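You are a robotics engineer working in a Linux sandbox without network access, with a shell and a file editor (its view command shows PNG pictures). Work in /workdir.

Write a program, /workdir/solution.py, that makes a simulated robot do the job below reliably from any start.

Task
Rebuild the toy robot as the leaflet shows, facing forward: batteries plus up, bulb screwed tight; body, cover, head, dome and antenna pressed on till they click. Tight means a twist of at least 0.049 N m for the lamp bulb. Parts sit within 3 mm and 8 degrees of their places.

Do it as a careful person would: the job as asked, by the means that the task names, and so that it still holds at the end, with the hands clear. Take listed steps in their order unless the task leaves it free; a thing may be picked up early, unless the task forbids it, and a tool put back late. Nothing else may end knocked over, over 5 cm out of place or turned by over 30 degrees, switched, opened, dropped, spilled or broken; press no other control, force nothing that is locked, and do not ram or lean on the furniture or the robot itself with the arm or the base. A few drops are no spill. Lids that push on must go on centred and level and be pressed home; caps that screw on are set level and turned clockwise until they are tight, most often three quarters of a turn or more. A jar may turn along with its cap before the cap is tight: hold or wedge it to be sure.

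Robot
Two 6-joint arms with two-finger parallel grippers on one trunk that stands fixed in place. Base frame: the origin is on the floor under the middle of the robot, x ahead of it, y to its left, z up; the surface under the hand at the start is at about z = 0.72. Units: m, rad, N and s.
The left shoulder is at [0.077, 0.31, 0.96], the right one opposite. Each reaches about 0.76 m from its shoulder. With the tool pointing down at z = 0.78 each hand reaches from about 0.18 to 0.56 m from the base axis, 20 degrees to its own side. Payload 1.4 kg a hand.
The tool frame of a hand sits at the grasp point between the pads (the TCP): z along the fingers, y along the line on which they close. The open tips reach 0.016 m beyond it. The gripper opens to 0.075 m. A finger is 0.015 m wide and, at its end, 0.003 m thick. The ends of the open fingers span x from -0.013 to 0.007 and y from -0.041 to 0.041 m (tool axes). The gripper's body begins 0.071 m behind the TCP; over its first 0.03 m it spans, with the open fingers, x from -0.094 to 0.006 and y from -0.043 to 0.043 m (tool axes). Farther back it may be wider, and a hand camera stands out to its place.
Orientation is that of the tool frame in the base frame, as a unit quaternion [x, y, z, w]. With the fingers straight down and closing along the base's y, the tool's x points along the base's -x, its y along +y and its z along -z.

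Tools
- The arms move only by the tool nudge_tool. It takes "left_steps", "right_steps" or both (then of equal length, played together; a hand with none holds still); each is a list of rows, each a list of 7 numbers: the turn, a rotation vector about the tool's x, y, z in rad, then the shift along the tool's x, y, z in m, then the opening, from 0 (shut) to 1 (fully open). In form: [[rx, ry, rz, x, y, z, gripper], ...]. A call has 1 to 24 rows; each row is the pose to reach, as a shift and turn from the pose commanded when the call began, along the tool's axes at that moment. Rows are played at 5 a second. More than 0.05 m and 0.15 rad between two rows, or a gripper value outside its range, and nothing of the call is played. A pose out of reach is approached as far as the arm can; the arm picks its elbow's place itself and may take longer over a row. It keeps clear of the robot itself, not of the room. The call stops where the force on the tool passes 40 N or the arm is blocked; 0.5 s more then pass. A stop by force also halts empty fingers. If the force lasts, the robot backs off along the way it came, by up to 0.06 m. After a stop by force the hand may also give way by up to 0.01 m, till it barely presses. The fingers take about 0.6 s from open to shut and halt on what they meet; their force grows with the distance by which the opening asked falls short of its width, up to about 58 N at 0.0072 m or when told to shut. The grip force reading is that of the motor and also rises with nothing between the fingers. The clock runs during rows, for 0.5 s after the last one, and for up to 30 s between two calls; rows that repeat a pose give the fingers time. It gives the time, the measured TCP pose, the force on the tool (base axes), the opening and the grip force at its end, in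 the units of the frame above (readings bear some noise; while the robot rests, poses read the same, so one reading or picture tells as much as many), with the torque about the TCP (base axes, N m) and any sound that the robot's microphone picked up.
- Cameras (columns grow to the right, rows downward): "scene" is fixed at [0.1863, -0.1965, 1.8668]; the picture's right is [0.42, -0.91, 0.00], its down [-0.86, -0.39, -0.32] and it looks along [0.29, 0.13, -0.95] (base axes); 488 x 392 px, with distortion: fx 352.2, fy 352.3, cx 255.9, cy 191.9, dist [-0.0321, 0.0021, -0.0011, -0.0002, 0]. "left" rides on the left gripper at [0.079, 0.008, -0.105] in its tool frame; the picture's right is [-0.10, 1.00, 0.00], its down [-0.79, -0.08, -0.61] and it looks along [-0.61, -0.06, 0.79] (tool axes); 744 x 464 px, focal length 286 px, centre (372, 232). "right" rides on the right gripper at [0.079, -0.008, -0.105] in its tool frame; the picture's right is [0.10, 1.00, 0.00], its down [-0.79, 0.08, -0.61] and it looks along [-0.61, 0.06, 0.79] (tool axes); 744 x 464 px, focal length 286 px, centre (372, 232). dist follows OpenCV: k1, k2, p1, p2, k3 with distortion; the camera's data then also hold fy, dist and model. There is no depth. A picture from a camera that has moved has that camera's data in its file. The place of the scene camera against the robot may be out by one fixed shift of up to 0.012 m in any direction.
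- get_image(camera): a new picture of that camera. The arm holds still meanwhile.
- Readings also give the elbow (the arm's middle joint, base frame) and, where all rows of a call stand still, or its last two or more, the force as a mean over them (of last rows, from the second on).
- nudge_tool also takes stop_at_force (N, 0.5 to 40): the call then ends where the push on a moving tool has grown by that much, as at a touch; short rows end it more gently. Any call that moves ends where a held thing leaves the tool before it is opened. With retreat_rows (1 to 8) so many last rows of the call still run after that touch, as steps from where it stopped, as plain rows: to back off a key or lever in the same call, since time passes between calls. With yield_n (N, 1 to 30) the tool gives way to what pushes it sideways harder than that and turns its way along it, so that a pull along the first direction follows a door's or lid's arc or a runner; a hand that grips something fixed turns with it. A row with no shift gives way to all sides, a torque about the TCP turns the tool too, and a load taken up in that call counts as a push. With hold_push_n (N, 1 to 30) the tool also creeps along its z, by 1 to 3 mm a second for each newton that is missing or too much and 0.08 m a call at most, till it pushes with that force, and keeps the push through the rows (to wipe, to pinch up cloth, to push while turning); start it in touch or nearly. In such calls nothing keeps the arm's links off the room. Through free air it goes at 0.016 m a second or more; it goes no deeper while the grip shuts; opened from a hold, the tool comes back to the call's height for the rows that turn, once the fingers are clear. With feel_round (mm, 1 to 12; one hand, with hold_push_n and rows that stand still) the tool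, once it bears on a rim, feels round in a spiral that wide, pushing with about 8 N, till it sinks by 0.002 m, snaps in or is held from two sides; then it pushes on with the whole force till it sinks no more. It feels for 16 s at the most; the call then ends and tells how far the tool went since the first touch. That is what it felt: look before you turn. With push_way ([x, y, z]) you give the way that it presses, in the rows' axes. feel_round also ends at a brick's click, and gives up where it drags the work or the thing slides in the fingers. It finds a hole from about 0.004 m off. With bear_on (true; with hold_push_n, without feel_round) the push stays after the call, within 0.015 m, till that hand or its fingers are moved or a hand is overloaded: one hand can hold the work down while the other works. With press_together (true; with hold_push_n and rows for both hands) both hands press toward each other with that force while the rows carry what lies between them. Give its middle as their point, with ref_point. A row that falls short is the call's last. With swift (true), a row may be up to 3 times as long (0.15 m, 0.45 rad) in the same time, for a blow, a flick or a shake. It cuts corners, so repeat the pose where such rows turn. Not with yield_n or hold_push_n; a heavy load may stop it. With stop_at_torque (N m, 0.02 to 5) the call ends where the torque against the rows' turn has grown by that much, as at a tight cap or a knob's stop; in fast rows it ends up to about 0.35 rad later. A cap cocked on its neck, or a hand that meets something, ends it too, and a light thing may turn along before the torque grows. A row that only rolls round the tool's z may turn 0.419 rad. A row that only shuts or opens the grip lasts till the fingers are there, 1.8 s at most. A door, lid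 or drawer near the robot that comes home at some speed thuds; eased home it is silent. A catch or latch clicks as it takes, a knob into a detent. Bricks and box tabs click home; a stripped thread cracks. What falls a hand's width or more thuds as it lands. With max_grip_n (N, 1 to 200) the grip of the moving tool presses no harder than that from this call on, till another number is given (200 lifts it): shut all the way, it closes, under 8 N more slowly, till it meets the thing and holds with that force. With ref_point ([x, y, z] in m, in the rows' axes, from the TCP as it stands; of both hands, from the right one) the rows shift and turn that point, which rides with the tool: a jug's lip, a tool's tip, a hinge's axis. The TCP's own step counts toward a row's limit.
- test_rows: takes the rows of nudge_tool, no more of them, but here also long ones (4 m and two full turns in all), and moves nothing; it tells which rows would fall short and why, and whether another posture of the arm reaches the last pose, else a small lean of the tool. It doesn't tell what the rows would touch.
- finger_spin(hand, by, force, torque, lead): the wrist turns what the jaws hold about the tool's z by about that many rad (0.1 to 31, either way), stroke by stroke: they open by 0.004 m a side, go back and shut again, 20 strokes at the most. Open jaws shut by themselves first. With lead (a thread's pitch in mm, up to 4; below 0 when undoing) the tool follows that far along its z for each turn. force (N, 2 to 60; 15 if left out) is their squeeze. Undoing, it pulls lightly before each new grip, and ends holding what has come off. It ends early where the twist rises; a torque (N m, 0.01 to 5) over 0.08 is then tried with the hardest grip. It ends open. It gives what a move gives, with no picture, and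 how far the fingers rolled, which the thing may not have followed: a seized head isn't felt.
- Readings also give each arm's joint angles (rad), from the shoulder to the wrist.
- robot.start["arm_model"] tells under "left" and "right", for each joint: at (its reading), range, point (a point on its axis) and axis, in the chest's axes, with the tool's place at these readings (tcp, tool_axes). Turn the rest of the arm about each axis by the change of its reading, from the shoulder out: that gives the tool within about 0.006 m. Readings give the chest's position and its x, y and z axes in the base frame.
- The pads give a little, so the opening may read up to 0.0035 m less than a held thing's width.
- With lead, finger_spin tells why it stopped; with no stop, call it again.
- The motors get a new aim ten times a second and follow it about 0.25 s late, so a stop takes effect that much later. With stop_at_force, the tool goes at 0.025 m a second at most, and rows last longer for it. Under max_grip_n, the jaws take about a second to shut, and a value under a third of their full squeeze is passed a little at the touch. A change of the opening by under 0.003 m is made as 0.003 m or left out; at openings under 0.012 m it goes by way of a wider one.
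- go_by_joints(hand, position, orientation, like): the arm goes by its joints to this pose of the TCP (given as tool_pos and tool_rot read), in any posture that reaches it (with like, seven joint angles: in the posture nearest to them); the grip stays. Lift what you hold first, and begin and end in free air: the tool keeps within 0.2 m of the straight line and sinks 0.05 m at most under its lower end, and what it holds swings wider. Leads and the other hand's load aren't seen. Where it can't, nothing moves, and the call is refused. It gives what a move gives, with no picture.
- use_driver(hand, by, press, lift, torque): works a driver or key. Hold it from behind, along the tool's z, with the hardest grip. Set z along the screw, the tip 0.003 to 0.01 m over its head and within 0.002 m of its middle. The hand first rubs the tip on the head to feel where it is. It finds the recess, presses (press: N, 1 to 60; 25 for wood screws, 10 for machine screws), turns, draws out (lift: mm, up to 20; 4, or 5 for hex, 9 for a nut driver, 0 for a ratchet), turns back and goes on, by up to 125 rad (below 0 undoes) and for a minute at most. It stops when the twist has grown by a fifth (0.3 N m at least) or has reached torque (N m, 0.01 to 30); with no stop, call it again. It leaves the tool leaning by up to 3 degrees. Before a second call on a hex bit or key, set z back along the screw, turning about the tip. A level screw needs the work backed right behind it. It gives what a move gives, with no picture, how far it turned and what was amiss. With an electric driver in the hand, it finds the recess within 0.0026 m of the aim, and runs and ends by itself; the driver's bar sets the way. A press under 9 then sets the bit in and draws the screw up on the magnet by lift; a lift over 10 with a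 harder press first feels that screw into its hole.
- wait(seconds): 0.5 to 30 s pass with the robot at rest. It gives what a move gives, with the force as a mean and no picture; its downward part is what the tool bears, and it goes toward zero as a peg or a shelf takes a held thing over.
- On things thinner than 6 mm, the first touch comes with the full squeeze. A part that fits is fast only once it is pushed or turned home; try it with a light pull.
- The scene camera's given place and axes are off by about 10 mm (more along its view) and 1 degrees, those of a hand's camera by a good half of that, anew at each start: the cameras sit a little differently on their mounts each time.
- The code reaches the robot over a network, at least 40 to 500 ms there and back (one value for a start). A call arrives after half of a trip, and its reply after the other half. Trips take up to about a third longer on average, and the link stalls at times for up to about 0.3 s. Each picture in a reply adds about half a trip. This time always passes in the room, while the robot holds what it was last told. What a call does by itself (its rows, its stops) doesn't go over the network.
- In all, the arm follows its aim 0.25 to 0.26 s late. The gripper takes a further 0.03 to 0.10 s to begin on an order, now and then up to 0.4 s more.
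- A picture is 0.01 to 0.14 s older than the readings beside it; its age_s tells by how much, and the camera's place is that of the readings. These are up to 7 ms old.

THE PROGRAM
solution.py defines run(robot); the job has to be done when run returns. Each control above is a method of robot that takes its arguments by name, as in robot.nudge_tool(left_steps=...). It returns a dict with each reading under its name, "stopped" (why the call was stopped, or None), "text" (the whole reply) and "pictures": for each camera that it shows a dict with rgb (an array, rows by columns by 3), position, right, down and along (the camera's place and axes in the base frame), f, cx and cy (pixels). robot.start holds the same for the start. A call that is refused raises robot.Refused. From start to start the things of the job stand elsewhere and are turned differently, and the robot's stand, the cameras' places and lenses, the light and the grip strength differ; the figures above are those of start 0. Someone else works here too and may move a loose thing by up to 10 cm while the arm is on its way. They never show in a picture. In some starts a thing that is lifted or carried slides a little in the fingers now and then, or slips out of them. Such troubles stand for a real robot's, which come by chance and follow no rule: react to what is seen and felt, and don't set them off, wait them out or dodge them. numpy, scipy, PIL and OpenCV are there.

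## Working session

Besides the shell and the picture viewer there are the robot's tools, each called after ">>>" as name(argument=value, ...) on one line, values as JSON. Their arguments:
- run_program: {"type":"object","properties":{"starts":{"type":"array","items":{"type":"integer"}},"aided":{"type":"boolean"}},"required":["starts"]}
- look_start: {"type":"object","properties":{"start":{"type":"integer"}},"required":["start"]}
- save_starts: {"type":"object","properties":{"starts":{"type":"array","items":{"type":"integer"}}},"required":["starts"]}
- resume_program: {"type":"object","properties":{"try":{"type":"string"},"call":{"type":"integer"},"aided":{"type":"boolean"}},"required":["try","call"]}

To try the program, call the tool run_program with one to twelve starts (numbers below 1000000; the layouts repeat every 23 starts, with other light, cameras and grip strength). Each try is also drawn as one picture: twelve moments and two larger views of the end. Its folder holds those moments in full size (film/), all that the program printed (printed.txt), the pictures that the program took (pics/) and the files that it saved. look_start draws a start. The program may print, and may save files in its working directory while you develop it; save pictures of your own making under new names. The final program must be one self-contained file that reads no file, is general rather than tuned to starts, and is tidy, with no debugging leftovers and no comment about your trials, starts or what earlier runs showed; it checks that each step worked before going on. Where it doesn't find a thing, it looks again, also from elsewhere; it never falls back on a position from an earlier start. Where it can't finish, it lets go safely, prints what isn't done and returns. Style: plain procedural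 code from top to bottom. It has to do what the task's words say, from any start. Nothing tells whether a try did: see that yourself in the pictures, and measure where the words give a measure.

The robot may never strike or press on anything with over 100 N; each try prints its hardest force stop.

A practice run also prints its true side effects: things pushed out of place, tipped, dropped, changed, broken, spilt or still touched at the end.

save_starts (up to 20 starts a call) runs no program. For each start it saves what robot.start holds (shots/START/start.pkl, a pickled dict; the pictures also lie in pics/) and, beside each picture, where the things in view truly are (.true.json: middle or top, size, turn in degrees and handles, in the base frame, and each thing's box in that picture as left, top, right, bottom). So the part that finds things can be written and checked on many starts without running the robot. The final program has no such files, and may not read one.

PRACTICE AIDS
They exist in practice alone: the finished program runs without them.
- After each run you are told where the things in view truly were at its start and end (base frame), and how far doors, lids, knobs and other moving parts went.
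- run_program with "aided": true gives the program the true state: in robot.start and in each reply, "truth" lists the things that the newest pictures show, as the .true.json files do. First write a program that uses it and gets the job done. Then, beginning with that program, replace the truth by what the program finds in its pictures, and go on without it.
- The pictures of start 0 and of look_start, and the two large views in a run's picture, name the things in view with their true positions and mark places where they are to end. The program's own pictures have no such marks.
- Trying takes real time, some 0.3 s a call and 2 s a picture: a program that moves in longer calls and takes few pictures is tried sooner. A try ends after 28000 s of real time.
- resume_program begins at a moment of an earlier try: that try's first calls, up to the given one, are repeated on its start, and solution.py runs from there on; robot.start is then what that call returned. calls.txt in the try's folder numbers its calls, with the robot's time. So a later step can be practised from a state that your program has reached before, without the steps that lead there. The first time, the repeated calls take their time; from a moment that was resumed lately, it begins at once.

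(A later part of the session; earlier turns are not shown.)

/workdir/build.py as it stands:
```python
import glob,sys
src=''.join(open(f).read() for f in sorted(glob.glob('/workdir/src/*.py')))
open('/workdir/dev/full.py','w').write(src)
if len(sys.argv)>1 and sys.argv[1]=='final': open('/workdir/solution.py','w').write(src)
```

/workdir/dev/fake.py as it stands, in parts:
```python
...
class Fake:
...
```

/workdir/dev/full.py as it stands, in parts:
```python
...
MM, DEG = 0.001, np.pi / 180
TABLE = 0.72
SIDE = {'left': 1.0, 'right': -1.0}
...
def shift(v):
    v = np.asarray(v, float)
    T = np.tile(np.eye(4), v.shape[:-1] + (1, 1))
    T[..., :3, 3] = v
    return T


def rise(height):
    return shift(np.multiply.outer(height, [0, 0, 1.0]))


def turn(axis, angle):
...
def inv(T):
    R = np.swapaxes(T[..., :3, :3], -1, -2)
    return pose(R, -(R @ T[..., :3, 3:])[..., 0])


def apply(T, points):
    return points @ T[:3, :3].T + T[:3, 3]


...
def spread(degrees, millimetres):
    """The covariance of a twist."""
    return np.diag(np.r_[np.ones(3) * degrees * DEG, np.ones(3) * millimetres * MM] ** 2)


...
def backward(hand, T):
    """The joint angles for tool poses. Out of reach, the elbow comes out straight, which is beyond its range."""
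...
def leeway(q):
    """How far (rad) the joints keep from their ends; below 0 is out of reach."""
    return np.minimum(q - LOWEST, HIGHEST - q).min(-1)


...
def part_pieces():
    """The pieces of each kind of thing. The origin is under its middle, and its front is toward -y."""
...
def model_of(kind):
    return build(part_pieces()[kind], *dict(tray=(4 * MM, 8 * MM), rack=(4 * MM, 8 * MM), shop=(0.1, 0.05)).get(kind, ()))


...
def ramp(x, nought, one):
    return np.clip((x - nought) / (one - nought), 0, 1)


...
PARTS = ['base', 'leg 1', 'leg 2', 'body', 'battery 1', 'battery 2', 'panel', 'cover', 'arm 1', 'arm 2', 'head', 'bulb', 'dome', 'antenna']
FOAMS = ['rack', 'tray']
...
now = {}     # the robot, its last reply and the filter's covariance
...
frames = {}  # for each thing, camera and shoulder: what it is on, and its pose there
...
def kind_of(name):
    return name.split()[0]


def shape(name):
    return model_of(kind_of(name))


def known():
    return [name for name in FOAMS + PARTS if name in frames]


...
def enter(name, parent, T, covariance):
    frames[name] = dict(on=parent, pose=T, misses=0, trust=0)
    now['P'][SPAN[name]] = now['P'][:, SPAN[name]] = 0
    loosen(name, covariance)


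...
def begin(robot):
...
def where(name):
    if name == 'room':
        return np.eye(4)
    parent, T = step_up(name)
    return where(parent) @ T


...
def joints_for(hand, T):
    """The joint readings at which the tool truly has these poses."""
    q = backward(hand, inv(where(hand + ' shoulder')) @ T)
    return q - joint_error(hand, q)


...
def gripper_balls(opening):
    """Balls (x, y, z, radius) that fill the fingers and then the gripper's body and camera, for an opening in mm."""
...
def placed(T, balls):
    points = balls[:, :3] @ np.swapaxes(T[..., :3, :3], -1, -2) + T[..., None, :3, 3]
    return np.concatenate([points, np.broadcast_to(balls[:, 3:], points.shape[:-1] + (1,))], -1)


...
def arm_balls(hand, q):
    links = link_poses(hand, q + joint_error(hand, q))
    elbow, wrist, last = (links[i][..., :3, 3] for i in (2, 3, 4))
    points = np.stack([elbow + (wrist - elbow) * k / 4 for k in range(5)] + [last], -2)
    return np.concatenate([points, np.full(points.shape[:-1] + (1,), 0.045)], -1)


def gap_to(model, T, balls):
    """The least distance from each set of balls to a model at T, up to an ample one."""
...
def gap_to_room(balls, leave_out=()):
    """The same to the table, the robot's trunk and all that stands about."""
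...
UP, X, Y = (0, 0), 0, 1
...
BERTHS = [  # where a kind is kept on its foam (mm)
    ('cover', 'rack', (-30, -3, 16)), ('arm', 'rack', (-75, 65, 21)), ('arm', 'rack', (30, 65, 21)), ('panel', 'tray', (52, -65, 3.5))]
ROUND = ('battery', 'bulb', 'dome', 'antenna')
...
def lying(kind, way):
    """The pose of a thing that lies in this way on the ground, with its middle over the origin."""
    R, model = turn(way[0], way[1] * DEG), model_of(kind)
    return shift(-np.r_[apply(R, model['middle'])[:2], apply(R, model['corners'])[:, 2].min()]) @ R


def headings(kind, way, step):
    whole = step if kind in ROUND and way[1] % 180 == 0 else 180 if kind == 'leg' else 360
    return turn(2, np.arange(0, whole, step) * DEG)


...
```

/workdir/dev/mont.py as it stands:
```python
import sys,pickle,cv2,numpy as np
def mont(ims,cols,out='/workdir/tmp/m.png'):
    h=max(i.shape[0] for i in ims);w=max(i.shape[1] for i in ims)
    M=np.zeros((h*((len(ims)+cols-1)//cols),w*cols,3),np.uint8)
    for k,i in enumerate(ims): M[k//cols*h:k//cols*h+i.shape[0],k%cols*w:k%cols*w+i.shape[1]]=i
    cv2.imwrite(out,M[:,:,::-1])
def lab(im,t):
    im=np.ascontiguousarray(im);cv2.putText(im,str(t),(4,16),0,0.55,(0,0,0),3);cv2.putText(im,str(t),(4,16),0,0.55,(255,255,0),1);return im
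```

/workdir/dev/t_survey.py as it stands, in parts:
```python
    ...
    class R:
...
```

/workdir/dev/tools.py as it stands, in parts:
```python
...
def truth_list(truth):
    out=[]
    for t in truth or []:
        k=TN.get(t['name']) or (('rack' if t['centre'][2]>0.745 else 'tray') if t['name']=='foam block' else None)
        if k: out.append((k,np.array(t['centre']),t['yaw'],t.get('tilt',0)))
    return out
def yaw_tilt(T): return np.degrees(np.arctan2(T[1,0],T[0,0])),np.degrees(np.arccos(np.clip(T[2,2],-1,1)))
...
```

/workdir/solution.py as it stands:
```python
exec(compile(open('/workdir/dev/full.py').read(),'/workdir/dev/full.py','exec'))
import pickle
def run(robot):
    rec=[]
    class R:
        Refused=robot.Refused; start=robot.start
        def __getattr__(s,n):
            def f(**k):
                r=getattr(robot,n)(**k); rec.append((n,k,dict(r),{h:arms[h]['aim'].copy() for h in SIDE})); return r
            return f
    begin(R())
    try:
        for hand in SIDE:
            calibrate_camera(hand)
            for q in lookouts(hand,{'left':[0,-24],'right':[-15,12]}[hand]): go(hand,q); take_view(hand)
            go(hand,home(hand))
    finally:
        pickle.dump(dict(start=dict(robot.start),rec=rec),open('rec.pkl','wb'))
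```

```bash
cd /workdir; cat > src/h_plan.py <<'E'


# ---------------------------------------------------------------- Choosing grips, and stops on the table to change them

Z = 2
WORK = shift([0.32, -0.04, TABLE]) @ turn(2, -115 * DEG)  # where both hands reach the whole toy
STEPS = [  # the leaflet: a kind of part, what it goes on, its place there (mm) and its turn (degrees)
    ('base', 'room', (0, 0, 0), 0), ('leg', 'base', (20, 0, 30), 0), ('leg', 'base', (-20, 0, 30), 0), ('body', 'base', (0, 0, 80), 0),
    ('battery', 'body', (18, 4.3, 20), 0), ('battery', 'body', (-18, 4.3, 20), 0), ('panel', 'body', (0, -21, 9), 0),
    ('cover', 'body', (0, 0, 70), 0), ('arm', 'cover', (51, 0, -44), 0), ('arm', 'cover', (-51, 0, -44), 180),
    ('head', 'cover', (0, 0, 20), 0), ('bulb', 'head', (0, 0, 32), 0), ('dome', 'head', (0, 0, 40), 0), ('antenna', 'dome', (0, 0, 31), 0)]
ENTRY = dict(base=0, leg=64, body=14, battery=50, panel=61, cover=5, arm=12, head=10, bulb=8, dome=3, antenna=8)  # mm over the seat: first touch
LET_GO = dict(leg=(0, 12, 24, 36), battery=(12, 20, 28), panel=(12, 20, 28))  # mm over the seat, for parts that slide home by themselves
CLICKS = ('body', 'cover', 'head', 'dome', 'antenna')
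GRIPS = dict(  # the axis along which the jaws close, the width, a cost, and points for the pads' middle (mm)
    base=[(X, 48, 0, [(0, 0, 76)]), (X, 8, 0.7, [(20, 0, 76), (-20, 0, 76)]), (Y, 8, 1.5, [(20, 0, 76), (-20, 0, 76)])],
    leg=[(X, 26, 0, [(0, 0, 25), (0, 0, 37)]), (Y, 30, 0, [(0, 0, 25), (0, 0, 37)])],
    body=[(Y, 52.3, 0, [(x, 0, z) for x in (-30, 30) for z in (35, 52)]), (Z, 70, 0.5, [(0, 8, 35)])],
    battery=[(X, 14.2, 0, [(0, 0, 38)]), (X, 14.2, 0.2, [(0, 0, 26)])],
    panel=[(Y, 4, 0, [(0, 0, 52)]), (X, 50, 0.6, [(0, 0, 50), (0, 0, 32)])],
    cover=[(Y, 52, 0, [(0, 0, 12)]), (X, 12, 0.6, [(0, 0, 25)]), (Y, 12, 0.6, [(0, 0, 25)]), (Y, 24, 2, [(-51, 0, 12), (51, 0, 12)])],
    arm=[(Y, 18, 0, [(8, 0, 70), (20, 0, 70)]), (X, 40, 0.4, [(10, 0, 70)]), (Y, 14.8, 0.6, [(21, 0, 50)])],
    head=[(Y, 44, 0, [(0, 0, 22)]), (X, 56, 0.5, [(0, 0, 21.3)])],
    bulb=[(X, 14.6, 0, [(0, 0, 18)])],
    dome=[(X, 40, 0, [(0, 0, 14)]), (X, 14, 0.3, [(0, 0, 35)])],
    antenna=[(X, 10.6, 0, [(0, 0, 13.5)]), (X, 3.4, 1, [(0, 0, 28)])])
RESTS = dict(  # the ways in which a kind may be put down
    base=[UP], leg=[UP, (X, 90), (Y, 90)], body=[UP, (Y, 90), (Y, -90), (X, 90)], battery=[UP], panel=[], cover=[UP], arm=[(X, 90), (X, -90)],
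    head=[UP, (X, 90), (X, -90), (X, 180)], bulb=[(X, 90)], dome=[UP, (X, 90)], antenna=[(X, 90)])
SPOTS = [(0.33, 0.13), (0.33, -0.21), (0.31, 0.27), (0.31, -0.33), (0.41, 0.24), (0.40, -0.27), (0.36, 0.42), (0.33, -0.44), (0.41, 0.08)]
BACK, LIFT, PICK = 0.035, 0.03, 2.5


def seat_of(step):
    """A step's place in the frame of what it goes on."""
    kind, _, place, angle = step
    return WORK if kind == 'base' else shift(np.multiply(place, MM)) @ turn(2, angle * DEG)


def hover_of(kind):
    """Where a part waits, in the frame of its seat."""
    return shift([0.008 * (kind == 'arm'), 0, ENTRY[kind] * MM + dict(dome=0.03, base=0.02).get(kind, 0.012)])


def symmetries(kind):
    """The turns that leave a thing the same."""
    if kind == 'leg':
        return np.array([rise(0.025) @ turn(0, a) @ turn(2, b) @ rise(-0.025) for a in (0, np.pi) for b in (0, np.pi)])
    return turn(2, np.arange(0, 360, 15 if kind in ROUND else 360) * DEG)


def opening_for(width):
    return min(width + 11 * MM, 75 * MM)


@functools.cache
def grips_of(kind):
    """The poses of the tool on a thing, in its frame, and their widths and costs."""
    grips = []
    for axis, width, cost, points in GRIPS[kind]:
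        closing = [turn(2, -np.pi / 2), np.eye(4), turn(0, np.pi / 2)][axis]
        for point, flip, depth in itertools.product(points, (0, np.pi), (2, 9)):
            tools = shift(np.multiply(point, MM)) @ closing @ turn(1, np.arange(48) * 7.5 * DEG) @ turn(2, flip) @ shift([MM, 0, -depth * MM])
            gaps = [gap_to(model_of(kind), np.eye(4), placed(tools @ rise(-back), gripper_balls(round(opening))))
                    for back, opening in ((0, width + 3), (0.012, opening_for(width * MM) / MM), (0.025, opening_for(width * MM) / MM))]
            grips += [(T, width * MM, cost + 0.2 * (depth > 5)) for T in tools[np.min(gaps, 0) > 0.3 * MM]]
    return [np.array(column) for column in zip(*grips)]


def costs_at(name, places, grips, widths, moves):
    """For each place (a set of equal poses of the thing), hand and grip: the cost of holding it there, and the best of the poses.

    The hand must be free to draw back, and to make the given moves in the room's frame.
    """
    cost = np.full(places.shape[:2] + (2, len(grips)), np.inf, np.float32)
    for k, poses in enumerate(places):
        tools = poses[:, None] @ grips
        lean = np.arccos(np.clip(-tools[..., 2, 2], -1, 1))
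        low = (tools[..., 2, :] @ np.array([[0.084, 0, -0.11, 1], [-0.08, 0, -0.077, 1]]).T).min(-1) < TABLE + 0.018
        index = np.argwhere(~low & (lean < 96 * DEG))
        tools, lean = tools[tuple(index.T)], lean[tuple(index.T)]
        for h, hand in enumerate(SIDE):
            some = np.flatnonzero(leeway(backward(hand, tools)) > -0.02)
            stages = np.stack([tools[some], tools[some] @ rise(-BACK)] + [move @ tools[some] for move in moves], 1)
            q = joints_for(hand, stages)
            room = leeway(q).min(1)
            for width in np.unique(widths[index[some[room > 0.05], 1]]):
                few = np.flatnonzero((room > 0.05) & (widths[index[some, 1]] == width))
                balls = gripper_balls(round(opening_for(width) / MM))
                gap = gap_to_room(np.concatenate([placed(stages[few, 0], balls), arm_balls(hand, q[few, 0])], 1), [name])
                few, gap = few[gap > 1 * MM], gap[gap > 1 * MM]
                if len(few):
                    gap = np.minimum(gap, gap_to_room(placed(stages[few, 1:], balls[::2]), [name]).min(1) - 1 * MM)
                    pose_index, grip_index = index[some[few]].T
                    cost[k, pose_index, h, grip_index] = np.where(gap > 1 * MM, 0, np.inf) + 0.6 * (lean[some[few]] / (45 * DEG)) ** 2 \
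                        + 1.5 * ramp(gap, 7 * MM, 1 * MM) ** 2 + ramp(room[few], 0.25, 0.05) ** 2
    return cost.min(1), cost.argmin(1)


def rests_for(name, most):
    """Sets of equal poses in which a thing could be put down on the free part of the table."""
    kind, places = kind_of(name), []
    reach = np.hypot(*np.ptp(shape(name)['corners'], axis=0)[[0, 2]]) / 2
    spots = [(x, y) for x, y in SPOTS if gap_to_room(np.array([[x + a, y + b, TABLE + 0.021, 0] for a in (-reach, 0, reach) for b in (-reach, 0, reach)]),
             [name]) > 0.02 and np.hypot(x - WORK[0, 3], y - WORK[1, 3]) > 0.1 + reach]
    for (x, y), way in itertools.product(spots[:most], RESTS[kind]):
        equal = symmetries(kind) if way == UP or kind not in ROUND else np.array([np.eye(4)] * 23 + [turn(2, np.pi)])
        places += [shift([x, y, TABLE]) @ heading @ lying(kind, way) @ equal for heading in headings(kind, way, 22.5)]
    return np.array(places)


def plan(name, step, chance):
    """The next move toward a step's seat (with no step: out of the way), or None if there is none.

    It gives the cost, the hand, the grip and its width, and the pose in which to leave the thing: either on the table or over its seat.
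    """
    kind, holder = kind_of(name), frames[name]['on']
    grips, widths, extra = grips_of(kind)
    extra = extra + chance.random((2, len(grips))) * frames[name].get('failures', 0)
    if holder in SIDE:
        grips, widths = np.r_[grips, [inv(frames[name]['pose'])]], np.r_[widths, frames[name]['width']]
        extra = np.c_[extra, [np.inf, np.inf]]
        start, turned = np.full(extra.shape, np.inf), np.zeros(extra.shape, int)
        start[list(SIDE).index(holder), -1] = 0
    else:
        start, turned = (a[0] for a in costs_at(name, (where(name) @ symmetries(kind))[None], grips, widths, [rise(LIFT)]))
        start = start + extra
    if start.min() == np.inf:
        return None
    value, targets = np.full(start.shape, np.inf), np.zeros(start.shape + (4, 4))
    if step:
        seat, heights = where(step[1]) @ seat_of(step), np.multiply(LET_GO.get(kind, [0]), MM)
        for height in heights:
            places = seat @ rise(height) @ symmetries(kind)
            cost, best = (a[0] for a in costs_at(name, places[None], grips, widths, [seat @ hover_of(kind) @ rise(-height) @ inv(seat)]))
            cost = cost + 20 * height + 1.2 * (kind in CLICKS) * ((places[best] @ grips)[..., 2, 2] > -np.cos(32 * DEG))
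            targets[cost < value], value = places[best][cost < value], np.minimum(cost, value)
    direct = value
    places = rests_for(name, 5) if (start + value).min() > PICK + 2 else []
    if len(places):
        cost, best = costs_at(name, places, grips, widths, [rise(LIFT)])
        onward = np.zeros(len(places))
        for _ in range(3 if step else 0):
            onward = PICK + (cost + extra + value).min((1, 2))
            value = np.minimum(value, (cost + onward[:, None, None]).min(0))
        via = cost + onward[:, None, None]
        value, stop = np.minimum(direct, via.min(0)), via.argmin(0)
        targets[value < direct] = places[stop, np.take_along_axis(best, stop[None], 0)[0]][value < direct]
    h, g = np.unravel_index(np.argmin(start + value), start.shape)
    if start[h, g] + value[h, g] < np.inf:
        return dict(cost=start[h, g] + value[h, g], hand=list(SIDE)[h], grip=grips[g], width=widths[g], turn=symmetries(kind)[turned[h, g]],
                    target=targets[h, g], last=value[h, g] == direct[h, g])
E
cat > dev/layout.py <<'E'
"""puts the true layout of a saved start into the filter (exec'd after full.py, tools.py)"""
import json,glob
from fake import Fake
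def true_pose(kind,c,yaw,tilt,alt=0):
    m=model_of(kind)
    if tilt<3: R=turn(2,yaw*DEG)
    elif kind in ROUND: R=turn(2,(yaw+180*alt)*DEG)@turn(0,tilt*DEG)
    elif kind=='leg': R=turn(2,yaw*DEG)@turn(0 if c[2]-0.72>0.014 else 1,np.pi/2)
    else: R=turn(2,yaw*DEG)@turn(0,tilt*DEG)
    T=shift(c)@R@shift(-m['middle'])
    low=apply(T,m['corners'])[:,2].min()
    return rise(max(0,TABLE-low))@T
def load(s,alt=0):
    begin(Fake(globals(),s));now.pop('shop',None);T={}
    for f in glob.glob(f'/workdir/shots/{s}/pics/*.true.json'):
        d=json.load(open(f)); d=d if isinstance(d,list) else d['things']
        for t in d: T[t['name'],tuple(t['centre'])]=t
    for k,c,yaw,tilt in truth_list(T.values()):
        n=[p for p in PARTS if kind_of(p)==k and p not in frames]
        if n: enter(n[0],'room',true_pose(k,c,yaw,tilt,alt),spread(.1,.1))
    for kept,foam,b in BERTHS:
        if kept in frames: enter(foam,'room',where(kept)@shift(np.multiply(b,-MM)),spread(.1,.1)); frames[foam]['pose'][2,3]=TABLE
    now['shop']=where('rack')
E
cat > dev/t_plan.py <<'E'
exec(compile(open('/workdir/dev/full.py').read(),'/workdir/dev/full.py','exec'));exec(open('/workdir/dev/tools.py').read());exec(open('/workdir/dev/layout.py').read())
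def lean(T): return np.degrees(np.arccos(-T[2,2]))
if os.environ.get('YAW'): WORK=shift(WORK[:3,3])@turn(2,float(os.environ['YAW'])*DEG)
only=os.environ.get('ONLY')
for s in map(int,sys.argv[1:]):
    load(s);ch=np.random.default_rng(0);t0=time.process_time();out=[];done=set()
    for step in STEPS:
        names=[n for n in known() if kind_of(n)==step[0] and n not in done]
        if not names:
            n=[p for p in PARTS if kind_of(p)==step[0] and p not in frames][0];enter(n,'room',np.eye(4),spread(1,1));names=[n];out.append('-')
        elif not only or step[0] in only:
            P=[(plan(n,step,ch),n) for n in names];P=[p for p in P if p[0]];o=''
            if not P: n=names[0];o='NONE'
            else:
                p,n=min(P,key=lambda p:p[0]['cost']);o=f"{p['cost']:.1f}"
                for k in range(5):
                    o+=f" {p['hand'][0]}{p['width']*1e3:.0f}:{lean(where(n)@p['turn']@p['grip']):.0f}>{lean(p['target']@p['grip']):.0f}"
                    if p['last']: break
                    frames[n]['pose']=p['target'];p=plan(n,step,ch)
                    if not p: o+=' LOST';break
            out.append(f'{step[0][:4]} {o}')
        else: n=names[0]
        done.add(n);frames[n]['pose']=where(step[1])@seat_of(step)
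    print(s,'cpu%.0f'%(time.process_time()-t0),' | '.join(out),flush=True)
E
export OMP_NUM_THREADS=1 OPENBLAS_NUM_THREADS=1; python build.py; cd dev; (timeout 500 python t_plan.py 0 1 > ../tmp/a.txt 2>&1 & timeout 500 python t_plan.py 9 8 > ../tmp/b.txt 2>&1; wait); cat ../tmp/a.txt ../tmp/b.txt
```

```text
0 cpu16 base 0.9 r48:38>38 | leg 0.0 l30:0>0 | leg 0.0 l30:8>8 | body NONE | batt 0.8 l14:7>7 | batt 0.8 l14:8>8 | pane 0.7 l4:8>8 | cove 0.4 r52:0>0 | arm NONE | arm NONE | head 0.7 r56:0>0 | bulb NONE | dome 0.3 r40:8>8 | ante NONE
1 cpu27 base 0.1 r48:15>15 | leg 0.1 l30:15>15 | leg 2.0 l30:30>60 | body 6.8 r70:60>30 r52:60>30 | batt 0.8 l14:7>7 | batt 0.8 l14:8>8 | pane 0.9 r4:15>15 | cove 0.4 r52:0>0 | arm NONE | arm NONE | head 4.7 r56:45>45 r44:7>7 | bulb NONE | dome 5.5 r40:24>23 l40:45>45 | ante NONE
9 cpu30 base 0.0 r48:0>0 | leg 0.4 l26:23>23 | leg 2.3 l26:45>45 | body 5.9 r70:60>30 r52:60>30 | batt 0.8 l14:7>7 | batt 0.8 l14:8>8 | pane 0.7 l4:8>8 | cove 0.4 r52:0>0 | arm 1.3 r18:8>8 | arm 0.9 r18:8>8 | head 1.1 r44:37>30 | bulb NONE | dome 5.5 r40:17>30 l40:45>45 | ante NONE
8 cpu18 base 0.0 r48:0>0 | leg 0.0 l30:0>0 | leg 0.1 l30:15>15 | body NONE | batt 0.8 l14:7>7 | batt 0.8 l14:8>8 | pane 0.7 l4:8>8 | cove 0.4 r52:0>0 | arm 1.3 r18:30>30 | arm 0.7 r18:15>15 | head 0.0 r44:7>7 | bulb NONE | dome 5.5 r40:24>23 r40:45>45 | ante NONE
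```

```bash
cd /workdir; python - <<'E'
s=open('src/h_plan.py').read()
s=s.replace("""        for point, flip, depth in itertools.product(points, (0, np.pi), (2, 9)):
            tools = shift(np.multiply(point, MM)) @ closing @ turn(1, np.arange(48) * 7.5 * DEG) @ turn(2, flip) @ shift([MM, 0, -depth * MM])
""","""        for point, flip, (x, z, more) in itertools.product(points, (0, np.pi), PADS[:5 if kind in SLIM else 2]):
            tools = shift(np.multiply(point, MM)) @ closing @ turn(1, np.arange(48) * 7.5 * DEG) @ turn(2, flip) @ shift([-x * MM, 0, -z * MM])
""").replace("cost + 0.2 * (depth > 5))","cost + more)")
s=s.replace("RESTS = dict(","""PADS = [(-1, 2, 0), (-1, 9, 0.2), (-1, 11.5, 0.5), (3, 12, 0.8), (-4.5, 12, 0.8)]  # where that point lies on the pads (x, z), and a cost
SLIM = ('battery', 'panel', 'cover', 'arm', 'bulb', 'antenna')  # kinds that may be held at the very tips
RESTS = dict(""")
open('src/h_plan.py','w').write(s)
E
export OMP_NUM_THREADS=1 OPENBLAS_NUM_THREADS=1; python build.py; cd dev; export ONLY=base,leg,body,cover,arm,head,bulb,dome,antenna; (timeout 570 python t_plan.py 0 1 2 3 4 5 6 7 8 9 10 11 > ../tmp/a.txt 2>&1 & timeout 570 python t_plan.py 12 13 14 15 16 17 18 19 20 21 22 > ../tmp/b.txt 2>&1; wait); cat ../tmp/a.txt ../tmp/b.txt | sed 's/ | /|/g'
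```

```text
0 cpu9 base 0.9 r48:38>38|leg 0.0 l30:0>0|leg 0.0 l30:8>8|body NONE|cove 0.4 r52:0>0|arm 2.6 r40:22>22|arm NONE|head 0.7 r56:0>0|bulb 4.0 r15:15>75|dome 0.3 r40:8>8|ante 4.3 r11:45>45
1 cpu64 base 0.1 r48:15>15|leg 0.1 l30:15>15|leg 2.0 l30:30>60|body 6.8 r70:60>30 r52:60>30|cove 0.4 r52:0>0|arm 2.5 r40:22>22|arm NONE|head 4.7 r56:45>45 r44:7>7|bulb 8.0 r15:15>15 l15:8>83|dome 5.5 r40:24>23 l40:45>45|ante 9.4 r11:0>0 r11:45>45
2 cpu60 base 0.9 r48:15>15|leg 0.0 l30:0>0|leg 0.3 l30:7>7|body 5.8 l70:45>45 r52:60>30|cove 0.4 r52:0>0|arm 2.5 r40:22>22|arm NONE|head 3.9 r56:12>45 r44:7>7|bulb 7.8 r15:8>8 l15:8>83|dome 0.3 r40:8>8|ante 5.3 r11:8>83
3 cpu32 base 3.3 r48:38>38 r48:0>0|leg 0.0 l30:0>0|leg 0.3 l30:23>23|body 8.2 l70:38>52 l52:45>45 l52:0>0|cove 0.4 r52:0>0|arm 2.5 r40:22>22|arm NONE|head 0.3 r44:15>15|bulb 4.2 r15:8>83|dome 4.9 r40:47>90|ante 4.3 r11:45>45
4 cpu35 base 3.0 r48:30>30 r48:0>0|leg 0.0 l30:0>0|leg 1.0 l30:38>38|body 6.6 r70:52>38 l52:45>45|cove 0.4 r52:0>0|arm 2.5 r40:22>22|arm NONE|head 0.4 r44:0>0|bulb 4.3 r15:0>90|dome 0.3 r40:8>8|ante 5.1 r11:8>83
5 cpu36 base 0.5 r48:30>30|leg 0.0 l30:0>0|leg 0.1 l30:15>15|body 6.1 l70:45>45 r52:60>30|cove 0.5 r52:15>15|arm 2.5 r40:22>22|arm NONE|head 3.0 r44:29>15 r44:7>7|bulb NONE|dome 0.3 r40:8>8|ante 5.1 r11:8>83
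6 cpu27 base 0.3 r48:22>22|leg 0.0 l30:0>0|leg 0.1 l30:8>8|body 7.2 r70:60>30 l52:45>45|cove 0.4 r52:0>0|arm 1.6 r18:0>0|arm 0.8 r18:30>30|head 0.9 r56:18>0|bulb 4.2 r15:8>83|dome 2.6 r40:38>52|ante 4.7 r11:30>60
7 cpu31 base 0.5 r48:30>30|leg 0.0 l30:8>8|leg 0.1 l30:15>15|body 5.7 r70:60>30 r52:60>30|cove 0.4 r52:0>0|arm 2.5 r40:22>22|arm NONE|head 0.0 r44:7>7|bulb 7.8 r15:8>8 l15:8>83|dome 3.1 r40:40>52|ante NONE
8 cpu29 base 0.0 r48:0>0|leg 0.0 l30:0>0|leg 0.1 l30:15>15|body NONE|cove 0.4 r52:0>0|arm 1.3 r18:30>30|arm 0.7 r18:15>15|head 0.0 r44:7>7|bulb NONE|dome 5.5 r40:24>23 r40:45>45|ante 6.6 r11:0>90
9 cpu38 base 0.0 r48:0>0|leg 0.4 l26:23>23|leg 2.3 l26:45>45|body 5.9 r70:60>30 r52:60>30|cove 0.4 r52:0>0|arm 1.3 r18:8>8|arm 0.9 r18:8>8|head 1.1 r44:37>30|bulb 1.3 r15:8>8|dome 5.5 r40:17>30 l40:45>45|ante 6.3 r11:0>90
10 cpu38 base 0.1 r48:15>15|leg 0.0 l30:0>0|leg 0.5 l30:30>30|body 5.8 l70:45>45 r52:60>30|cove 0.4 r52:0>0|arm 2.5 r40:22>22|arm NONE|head 0.1 r44:15>15|bulb 1.3 r15:8>8|dome 6.3 r40:45>45 l40:45>45|ante 5.1 r11:8>83
11 cpu31 base 0.8 r48:38>38|leg 0.0 l30:0>0|leg 0.0 l30:0>0|body 5.6 l70:53>38 r52:60>30|cove 0.4 r52:0>0|arm 2.6 r40:22>22|arm NONE|head 0.0 r44:7>7|bulb NONE|dome 0.3 r40:8>8|ante 4.8 r11:23>68
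12 cpu30 base 0.3 r48:22>22|leg 0.0 l30:0>0|leg 1.6 l30:45>45|body 6.2 l70:42>52 l52:60>30|cove 0.4 r52:0>0|arm 2.6 r40:22>22|arm NONE|head 0.0 r44:7>7|bulb NONE|dome 0.3 r40:8>8|ante 5.1 r11:8>83
13 cpu46 base 0.5 r48:30>30|leg 0.6 l26:30>30|leg 1.6 l30:45>45|body 5.8 l70:45>45 r52:60>30|cove 0.4 r52:0>0|arm 2.5 r40:22>22|arm NONE|head 0.0 r44:7>7|bulb 7.9 r15:0>0 r15:15>75|dome 6.4 r40:45>45 l40:45>45|ante 4.3 r11:45>45
14 cpu11 base 1.8 r8:22>22|leg 0.0 l30:0>0|leg 0.1 l30:15>15|body 5.6 l70:53>38 r52:60>30|cove 0.4 r52:0>0|arm 1.2 r18:38>38|arm 0.8 r18:8>8|head 0.7 r56:0>0|bulb NONE|dome 0.3 r40:8>8|ante 4.3 r11:45>45
15 cpu43 base 0.2 r48:8>8|leg 0.0 l30:0>0|leg 0.5 r30:30>30|body 5.5 l70:45>45 l52:60>30|cove 0.5 r52:15>15|arm 2.5 r40:22>22|arm NONE|head 1.2 r56:22>22|bulb NONE|dome 5.5 r40:24>23 l40:45>45|ante 6.2 r11:0>90
16 cpu26 base 1.2 r8:15>15|leg 0.0 l30:0>0|leg NONE|body 5.6 r70:53>38 r52:60>30|cove 0.4 r52:0>0|arm 2.5 r40:22>22|arm NONE|head 3.8 r56:16>38 r44:7>7|bulb NONE|dome 5.4 r40:22>23 l40:45>45|ante 4.3 r11:45>45
17 cpu31 base 2.7 r8:45>45|leg 0.1 l30:15>15|leg NONE|body 6.1 l70:38>52 l52:60>30|cove 0.5 r52:15>15|arm 2.4 r40:22>22|arm NONE|head 0.7 r56:0>0|bulb 4.0 r15:15>75|dome 0.3 r40:8>8|ante 4.6 r11:38>52
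18 cpu30 base 1.2 r48:45>45|leg 0.3 l30:23>23|leg 2.3 l30:30>60|body 5.6 r70:53>38 r52:60>30|cove 0.4 r52:0>0|arm 2.6 r40:22>22|arm NONE|head 1.2 r56:15>15|bulb 4.2 r15:8>83|dome 0.3 r40:8>8|ante 4.6 r11:38>52
19 cpu32 base 0.7 r48:30>30|leg 0.1 l30:8>8|leg 0.5 l30:30>30|body 5.9 l70:52>38 l52:60>30|cove 0.4 r52:0>0|arm 2.5 r40:22>22|arm NONE|head 0.8 r44:15>15|bulb 4.0 r15:15>75|dome 0.3 r40:8>8|ante 8.9 r11:0>0 r11:45>45
20 cpu25 base 0.5 r48:30>30|leg 0.0 l30:0>0|leg 1.6 l30:45>45|body NONE|cove 0.4 r52:0>0|arm 2.5 r40:22>22|arm NONE|head 0.1 r44:0>0|-|dome 3.1 r40:27>68|ante 5.1 r11:8>83
21 cpu26 base 0.4 r48:22>22|leg 0.0 l30:8>8|leg 0.1 l30:15>15|body 5.7 r70:53>38 r52:60>30|cove 0.4 r52:0>0|arm 2.6 r40:22>22|arm NONE|head 5.3 r44:57>52 r44:7>7|bulb 4.0 r15:15>75|dome 5.5 r40:24>23 l40:45>45|ante NONE
22 cpu21 base 2.0 r8:30>30|leg 0.0 l30:0>0|leg 0.1 l30:15>15|body 7.4 r70:60>30 l52:45>45|cove 0.4 r52:0>0|arm 2.5 r40:22>22|arm NONE|head 0.7 r56:0>0|-|dome 5.3 r40:15>15 r40:45>45|ante 4.3 r11:45>45
```

```bash
cd /workdir; python - <<'E'
s=open('src/h_plan.py').read()
s=s.replace("(Y, 30, 0, [(0, 0, 25), (0, 0, 37)])],","(Y, 30, 0, [(0, 0, 25), (0, 0, 37)]), (Z, 50, 0.5, [(0, 0, 25)])],")
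s=s.replace("bulb=[(X, 14.6, 0, [(0, 0, 18)])],","bulb=[(X, 14.6, 0, [(0, 0, 18)]), (Z, 29, 1, [(0, 0, 14.5)])],")
s=s.replace("(X, 3.4, 1, [(0, 0, 28)])])","(X, 3.4, 1, [(0, 0, 28)]), (Z, 48, 2, [(0, 0, 24)])])")
s=s.replace("width + 11 * MM","width + 7 * MM")
s=s.replace("SLIM = ('battery',","SLIM = ('leg', 'battery',")
open('src/h_plan.py','w').write(s)
E
export OMP_NUM_THREADS=1 OPENBLAS_NUM_THREADS=1; python build.py; cd dev; (ONLY=leg,bulb,antenna timeout 570 python t_plan.py 5 7 8 11 12 14 15 16 17 21 > ../tmp/a.txt 2>&1 & for y in -60 -90 -135 -150 -180; do echo $y; YAW=$y ONLY=arm,cover,panel timeout 570 python t_plan.py 0 4 11; done > ../tmp/b.txt 2>&1; wait); cat ../tmp/a.txt ../tmp/b.txt | sed 's/ | /|/g'
```

```text
5 cpu71 leg 0.0 l30:0>0|leg 0.1 l30:15>15|bulb 9.6 r29:15>0 l15:8>83|ante 5.5 r11:8>83
7 cpu41 leg 0.0 l30:8>8|leg 0.1 l30:15>15|bulb 7.8 r15:8>8 l15:8>83|ante NONE
8 cpu40 leg 0.0 l30:0>0|leg 0.1 l30:15>15|bulb NONE|ante 6.5 r11:0>90
11 cpu82 leg 0.0 l30:0>0|leg 0.1 l30:8>8|bulb 10.3 r15:22>22 l15:8>83|ante 5.4 r11:23>68
12 cpu36 leg 0.0 l30:0>0|leg 1.6 l30:45>45|bulb NONE|ante 5.5 r11:8>83
14 cpu36 leg 0.0 l30:0>0|leg 0.1 l30:15>15|bulb NONE|ante 4.8 r11:45>45
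15 cpu36 leg 0.0 l30:0>0|leg 0.5 r30:30>30|bulb NONE|ante 6.2 r11:0>90
16 cpu57 leg 0.0 l30:0>0|leg NONE|bulb 4.8 r15:0>90|ante 4.8 r11:45>45
17 cpu33 leg 0.1 l30:15>15|leg NONE|bulb 4.0 r15:15>75|ante 5.2 r11:38>52
21 cpu6 leg 0.0 l30:8>8|leg 0.1 l30:15>15|bulb 4.0 r15:15>75|ante NONE
-60
0 cpu3 pane 0.7 l4:8>8|cove 0.2 r52:0>0|arm 2.8 r40:22>22|arm NONE
4 cpu3 pane 0.7 r4:7>7|cove 0.2 r52:0>0|arm 2.8 r40:22>22|arm NONE
11 cpu3 pane 0.7 l4:8>8|cove 0.2 r52:0>0|arm 2.8 r40:22>22|arm NONE
-90
0 cpu3 pane 0.7 l4:8>8|cove 0.2 r52:0>0|arm 2.8 r40:22>22|arm NONE
4 cpu2 pane 0.7 r4:7>7|cove 0.2 r52:0>0|arm 2.8 r40:22>22|arm NONE
11 cpu2 pane 0.7 l4:8>8|cove 0.2 r52:0>0|arm 2.8 r40:22>22|arm NONE
-135
0 cpu1 pane 0.6 l4:0>0|cove 0.2 r52:0>0|arm 2.8 r40:22>22|arm 3.8 r40:30>30
4 cpu1 pane 0.7 r4:7>7|cove 0.2 r52:0>0|arm 2.8 r40:22>22|arm 3.8 r40:30>30
11 cpu1 pane 0.6 l4:0>0|cove 0.2 r52:0>0|arm 2.8 r40:22>22|arm 3.8 r40:30>30
-150
0 cpu7 pane 0.6 l4:0>0|cove 0.2 r52:0>0|arm 12.1 r40:52>38 l40:0>0 l40:38>52|arm 2.8 r40:22>22
4 cpu6 pane 0.7 r4:7>7|cove 0.2 r52:0>0|arm 12.1 r40:60>30 l40:0>0 l40:38>52|arm 2.8 r40:30>30
11 cpu6 pane 0.6 l4:0>0|cove 0.2 r52:0>0|arm 12.1 r40:52>38 l40:0>0 l40:38>52|arm 2.8 r40:22>22
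-180
0 cpu5 pane 0.9 l4:0>0|cove 0.2 r52:0>0|arm 9.2 r40:60>30 l40:22>68|arm 2.8 r40:22>22
4 cpu4 pane 0.7 r4:7>7|cove 0.2 r52:0>0|arm 9.2 r40:60>30 l40:22>68|arm 2.8 r40:30>30
11 cpu4 pane 1.4 l50:7>7|cove 0.2 r52:0>0|arm 9.2 r40:60>30 l40:22>68|arm 2.8 r40:30>30
```

```bash
cd /workdir; export OMP_NUM_THREADS=1 OPENBLAS_NUM_THREADS=1; cat > dev/t_map.py <<'E'
exec(compile(open('/workdir/dev/full.py').read(),'/workdir/dev/full.py','exec'));exec(open('/workdir/dev/tools.py').read());exec(open('/workdir/dev/layout.py').read())
def plan_view(k=0.8):
    im=np.full((int(560*k),int(1000*k),3),235,np.uint8)
    for n in ['shop']+known():
        T=now['shop'] if n=='shop' else where(n)
        for pc in part_pieces()[kind_of(n)]:
            if 'points' not in pc: continue
            P=apply(T,pc['points']);px=np.round(np.c_[(0.38-P[:,1]),(0.78-P[:,0])]*1000*k).astype(np.int32)
            col=dict(red=(220,40,40),teal=(0,140,140),orange=(255,150,0),grey=(170,170,170),green=(0,120,0),cream=(230,220,120),glass=(170,210,240)).get(pc['colour'],(90,90,90))
            h=cv2.convexHull(px);cv2.fillConvexPoly(im,h,col if n not in FOAMS+['shop'] else (205,205,205));cv2.polylines(im,[h],True,(0,0,0),1)
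    return im
if __name__=='__main__':
    ims=[]
    for s in map(int,sys.argv[1:]):
        load(s);ims.append(lab(plan_view(0.62),s))
    mont(ims,3)
    for s in range(23): load(s);print(s,np.round(where('rack')[:2,3]*1e3),round(yaw_tilt(where('rack'))[0]),end='; ')
E
cd dev; python t_map.py 8 12 14 15 7 21 16 17 0 20 11 5
```

```text
0 [ 555. -230.] -90; 1 [ 555. -380.] -90; 2 [ 555. -280.] -90; 3 [ 555. -280.] -90; 4 [ 555. -380.] -90; 5 [ 556. -280.] -90; 6 [ 505. -380.] -90; 7 [ 555. -280.] -90; 8 [ 505. -280.] -90; 9 [ 505. -330.] -90; 10 [ 555. -280.] -90; 11 [ 555. -230.] -90; 12 [ 555. -230.] -90; 13 [ 555. -280.] -90; 14 [ 505. -230.] -90; 15 [ 556. -380.] -90; 16 [ 555. -280.] -90; 17 [ 548. -281.] -92; 18 [ 555. -330.] -90; 19 [ 555. -280.] -90; 20 [ 555. -280.] -90; 21 [ 555. -230.] -90; 22 [ 555. -280.] -90; 
```

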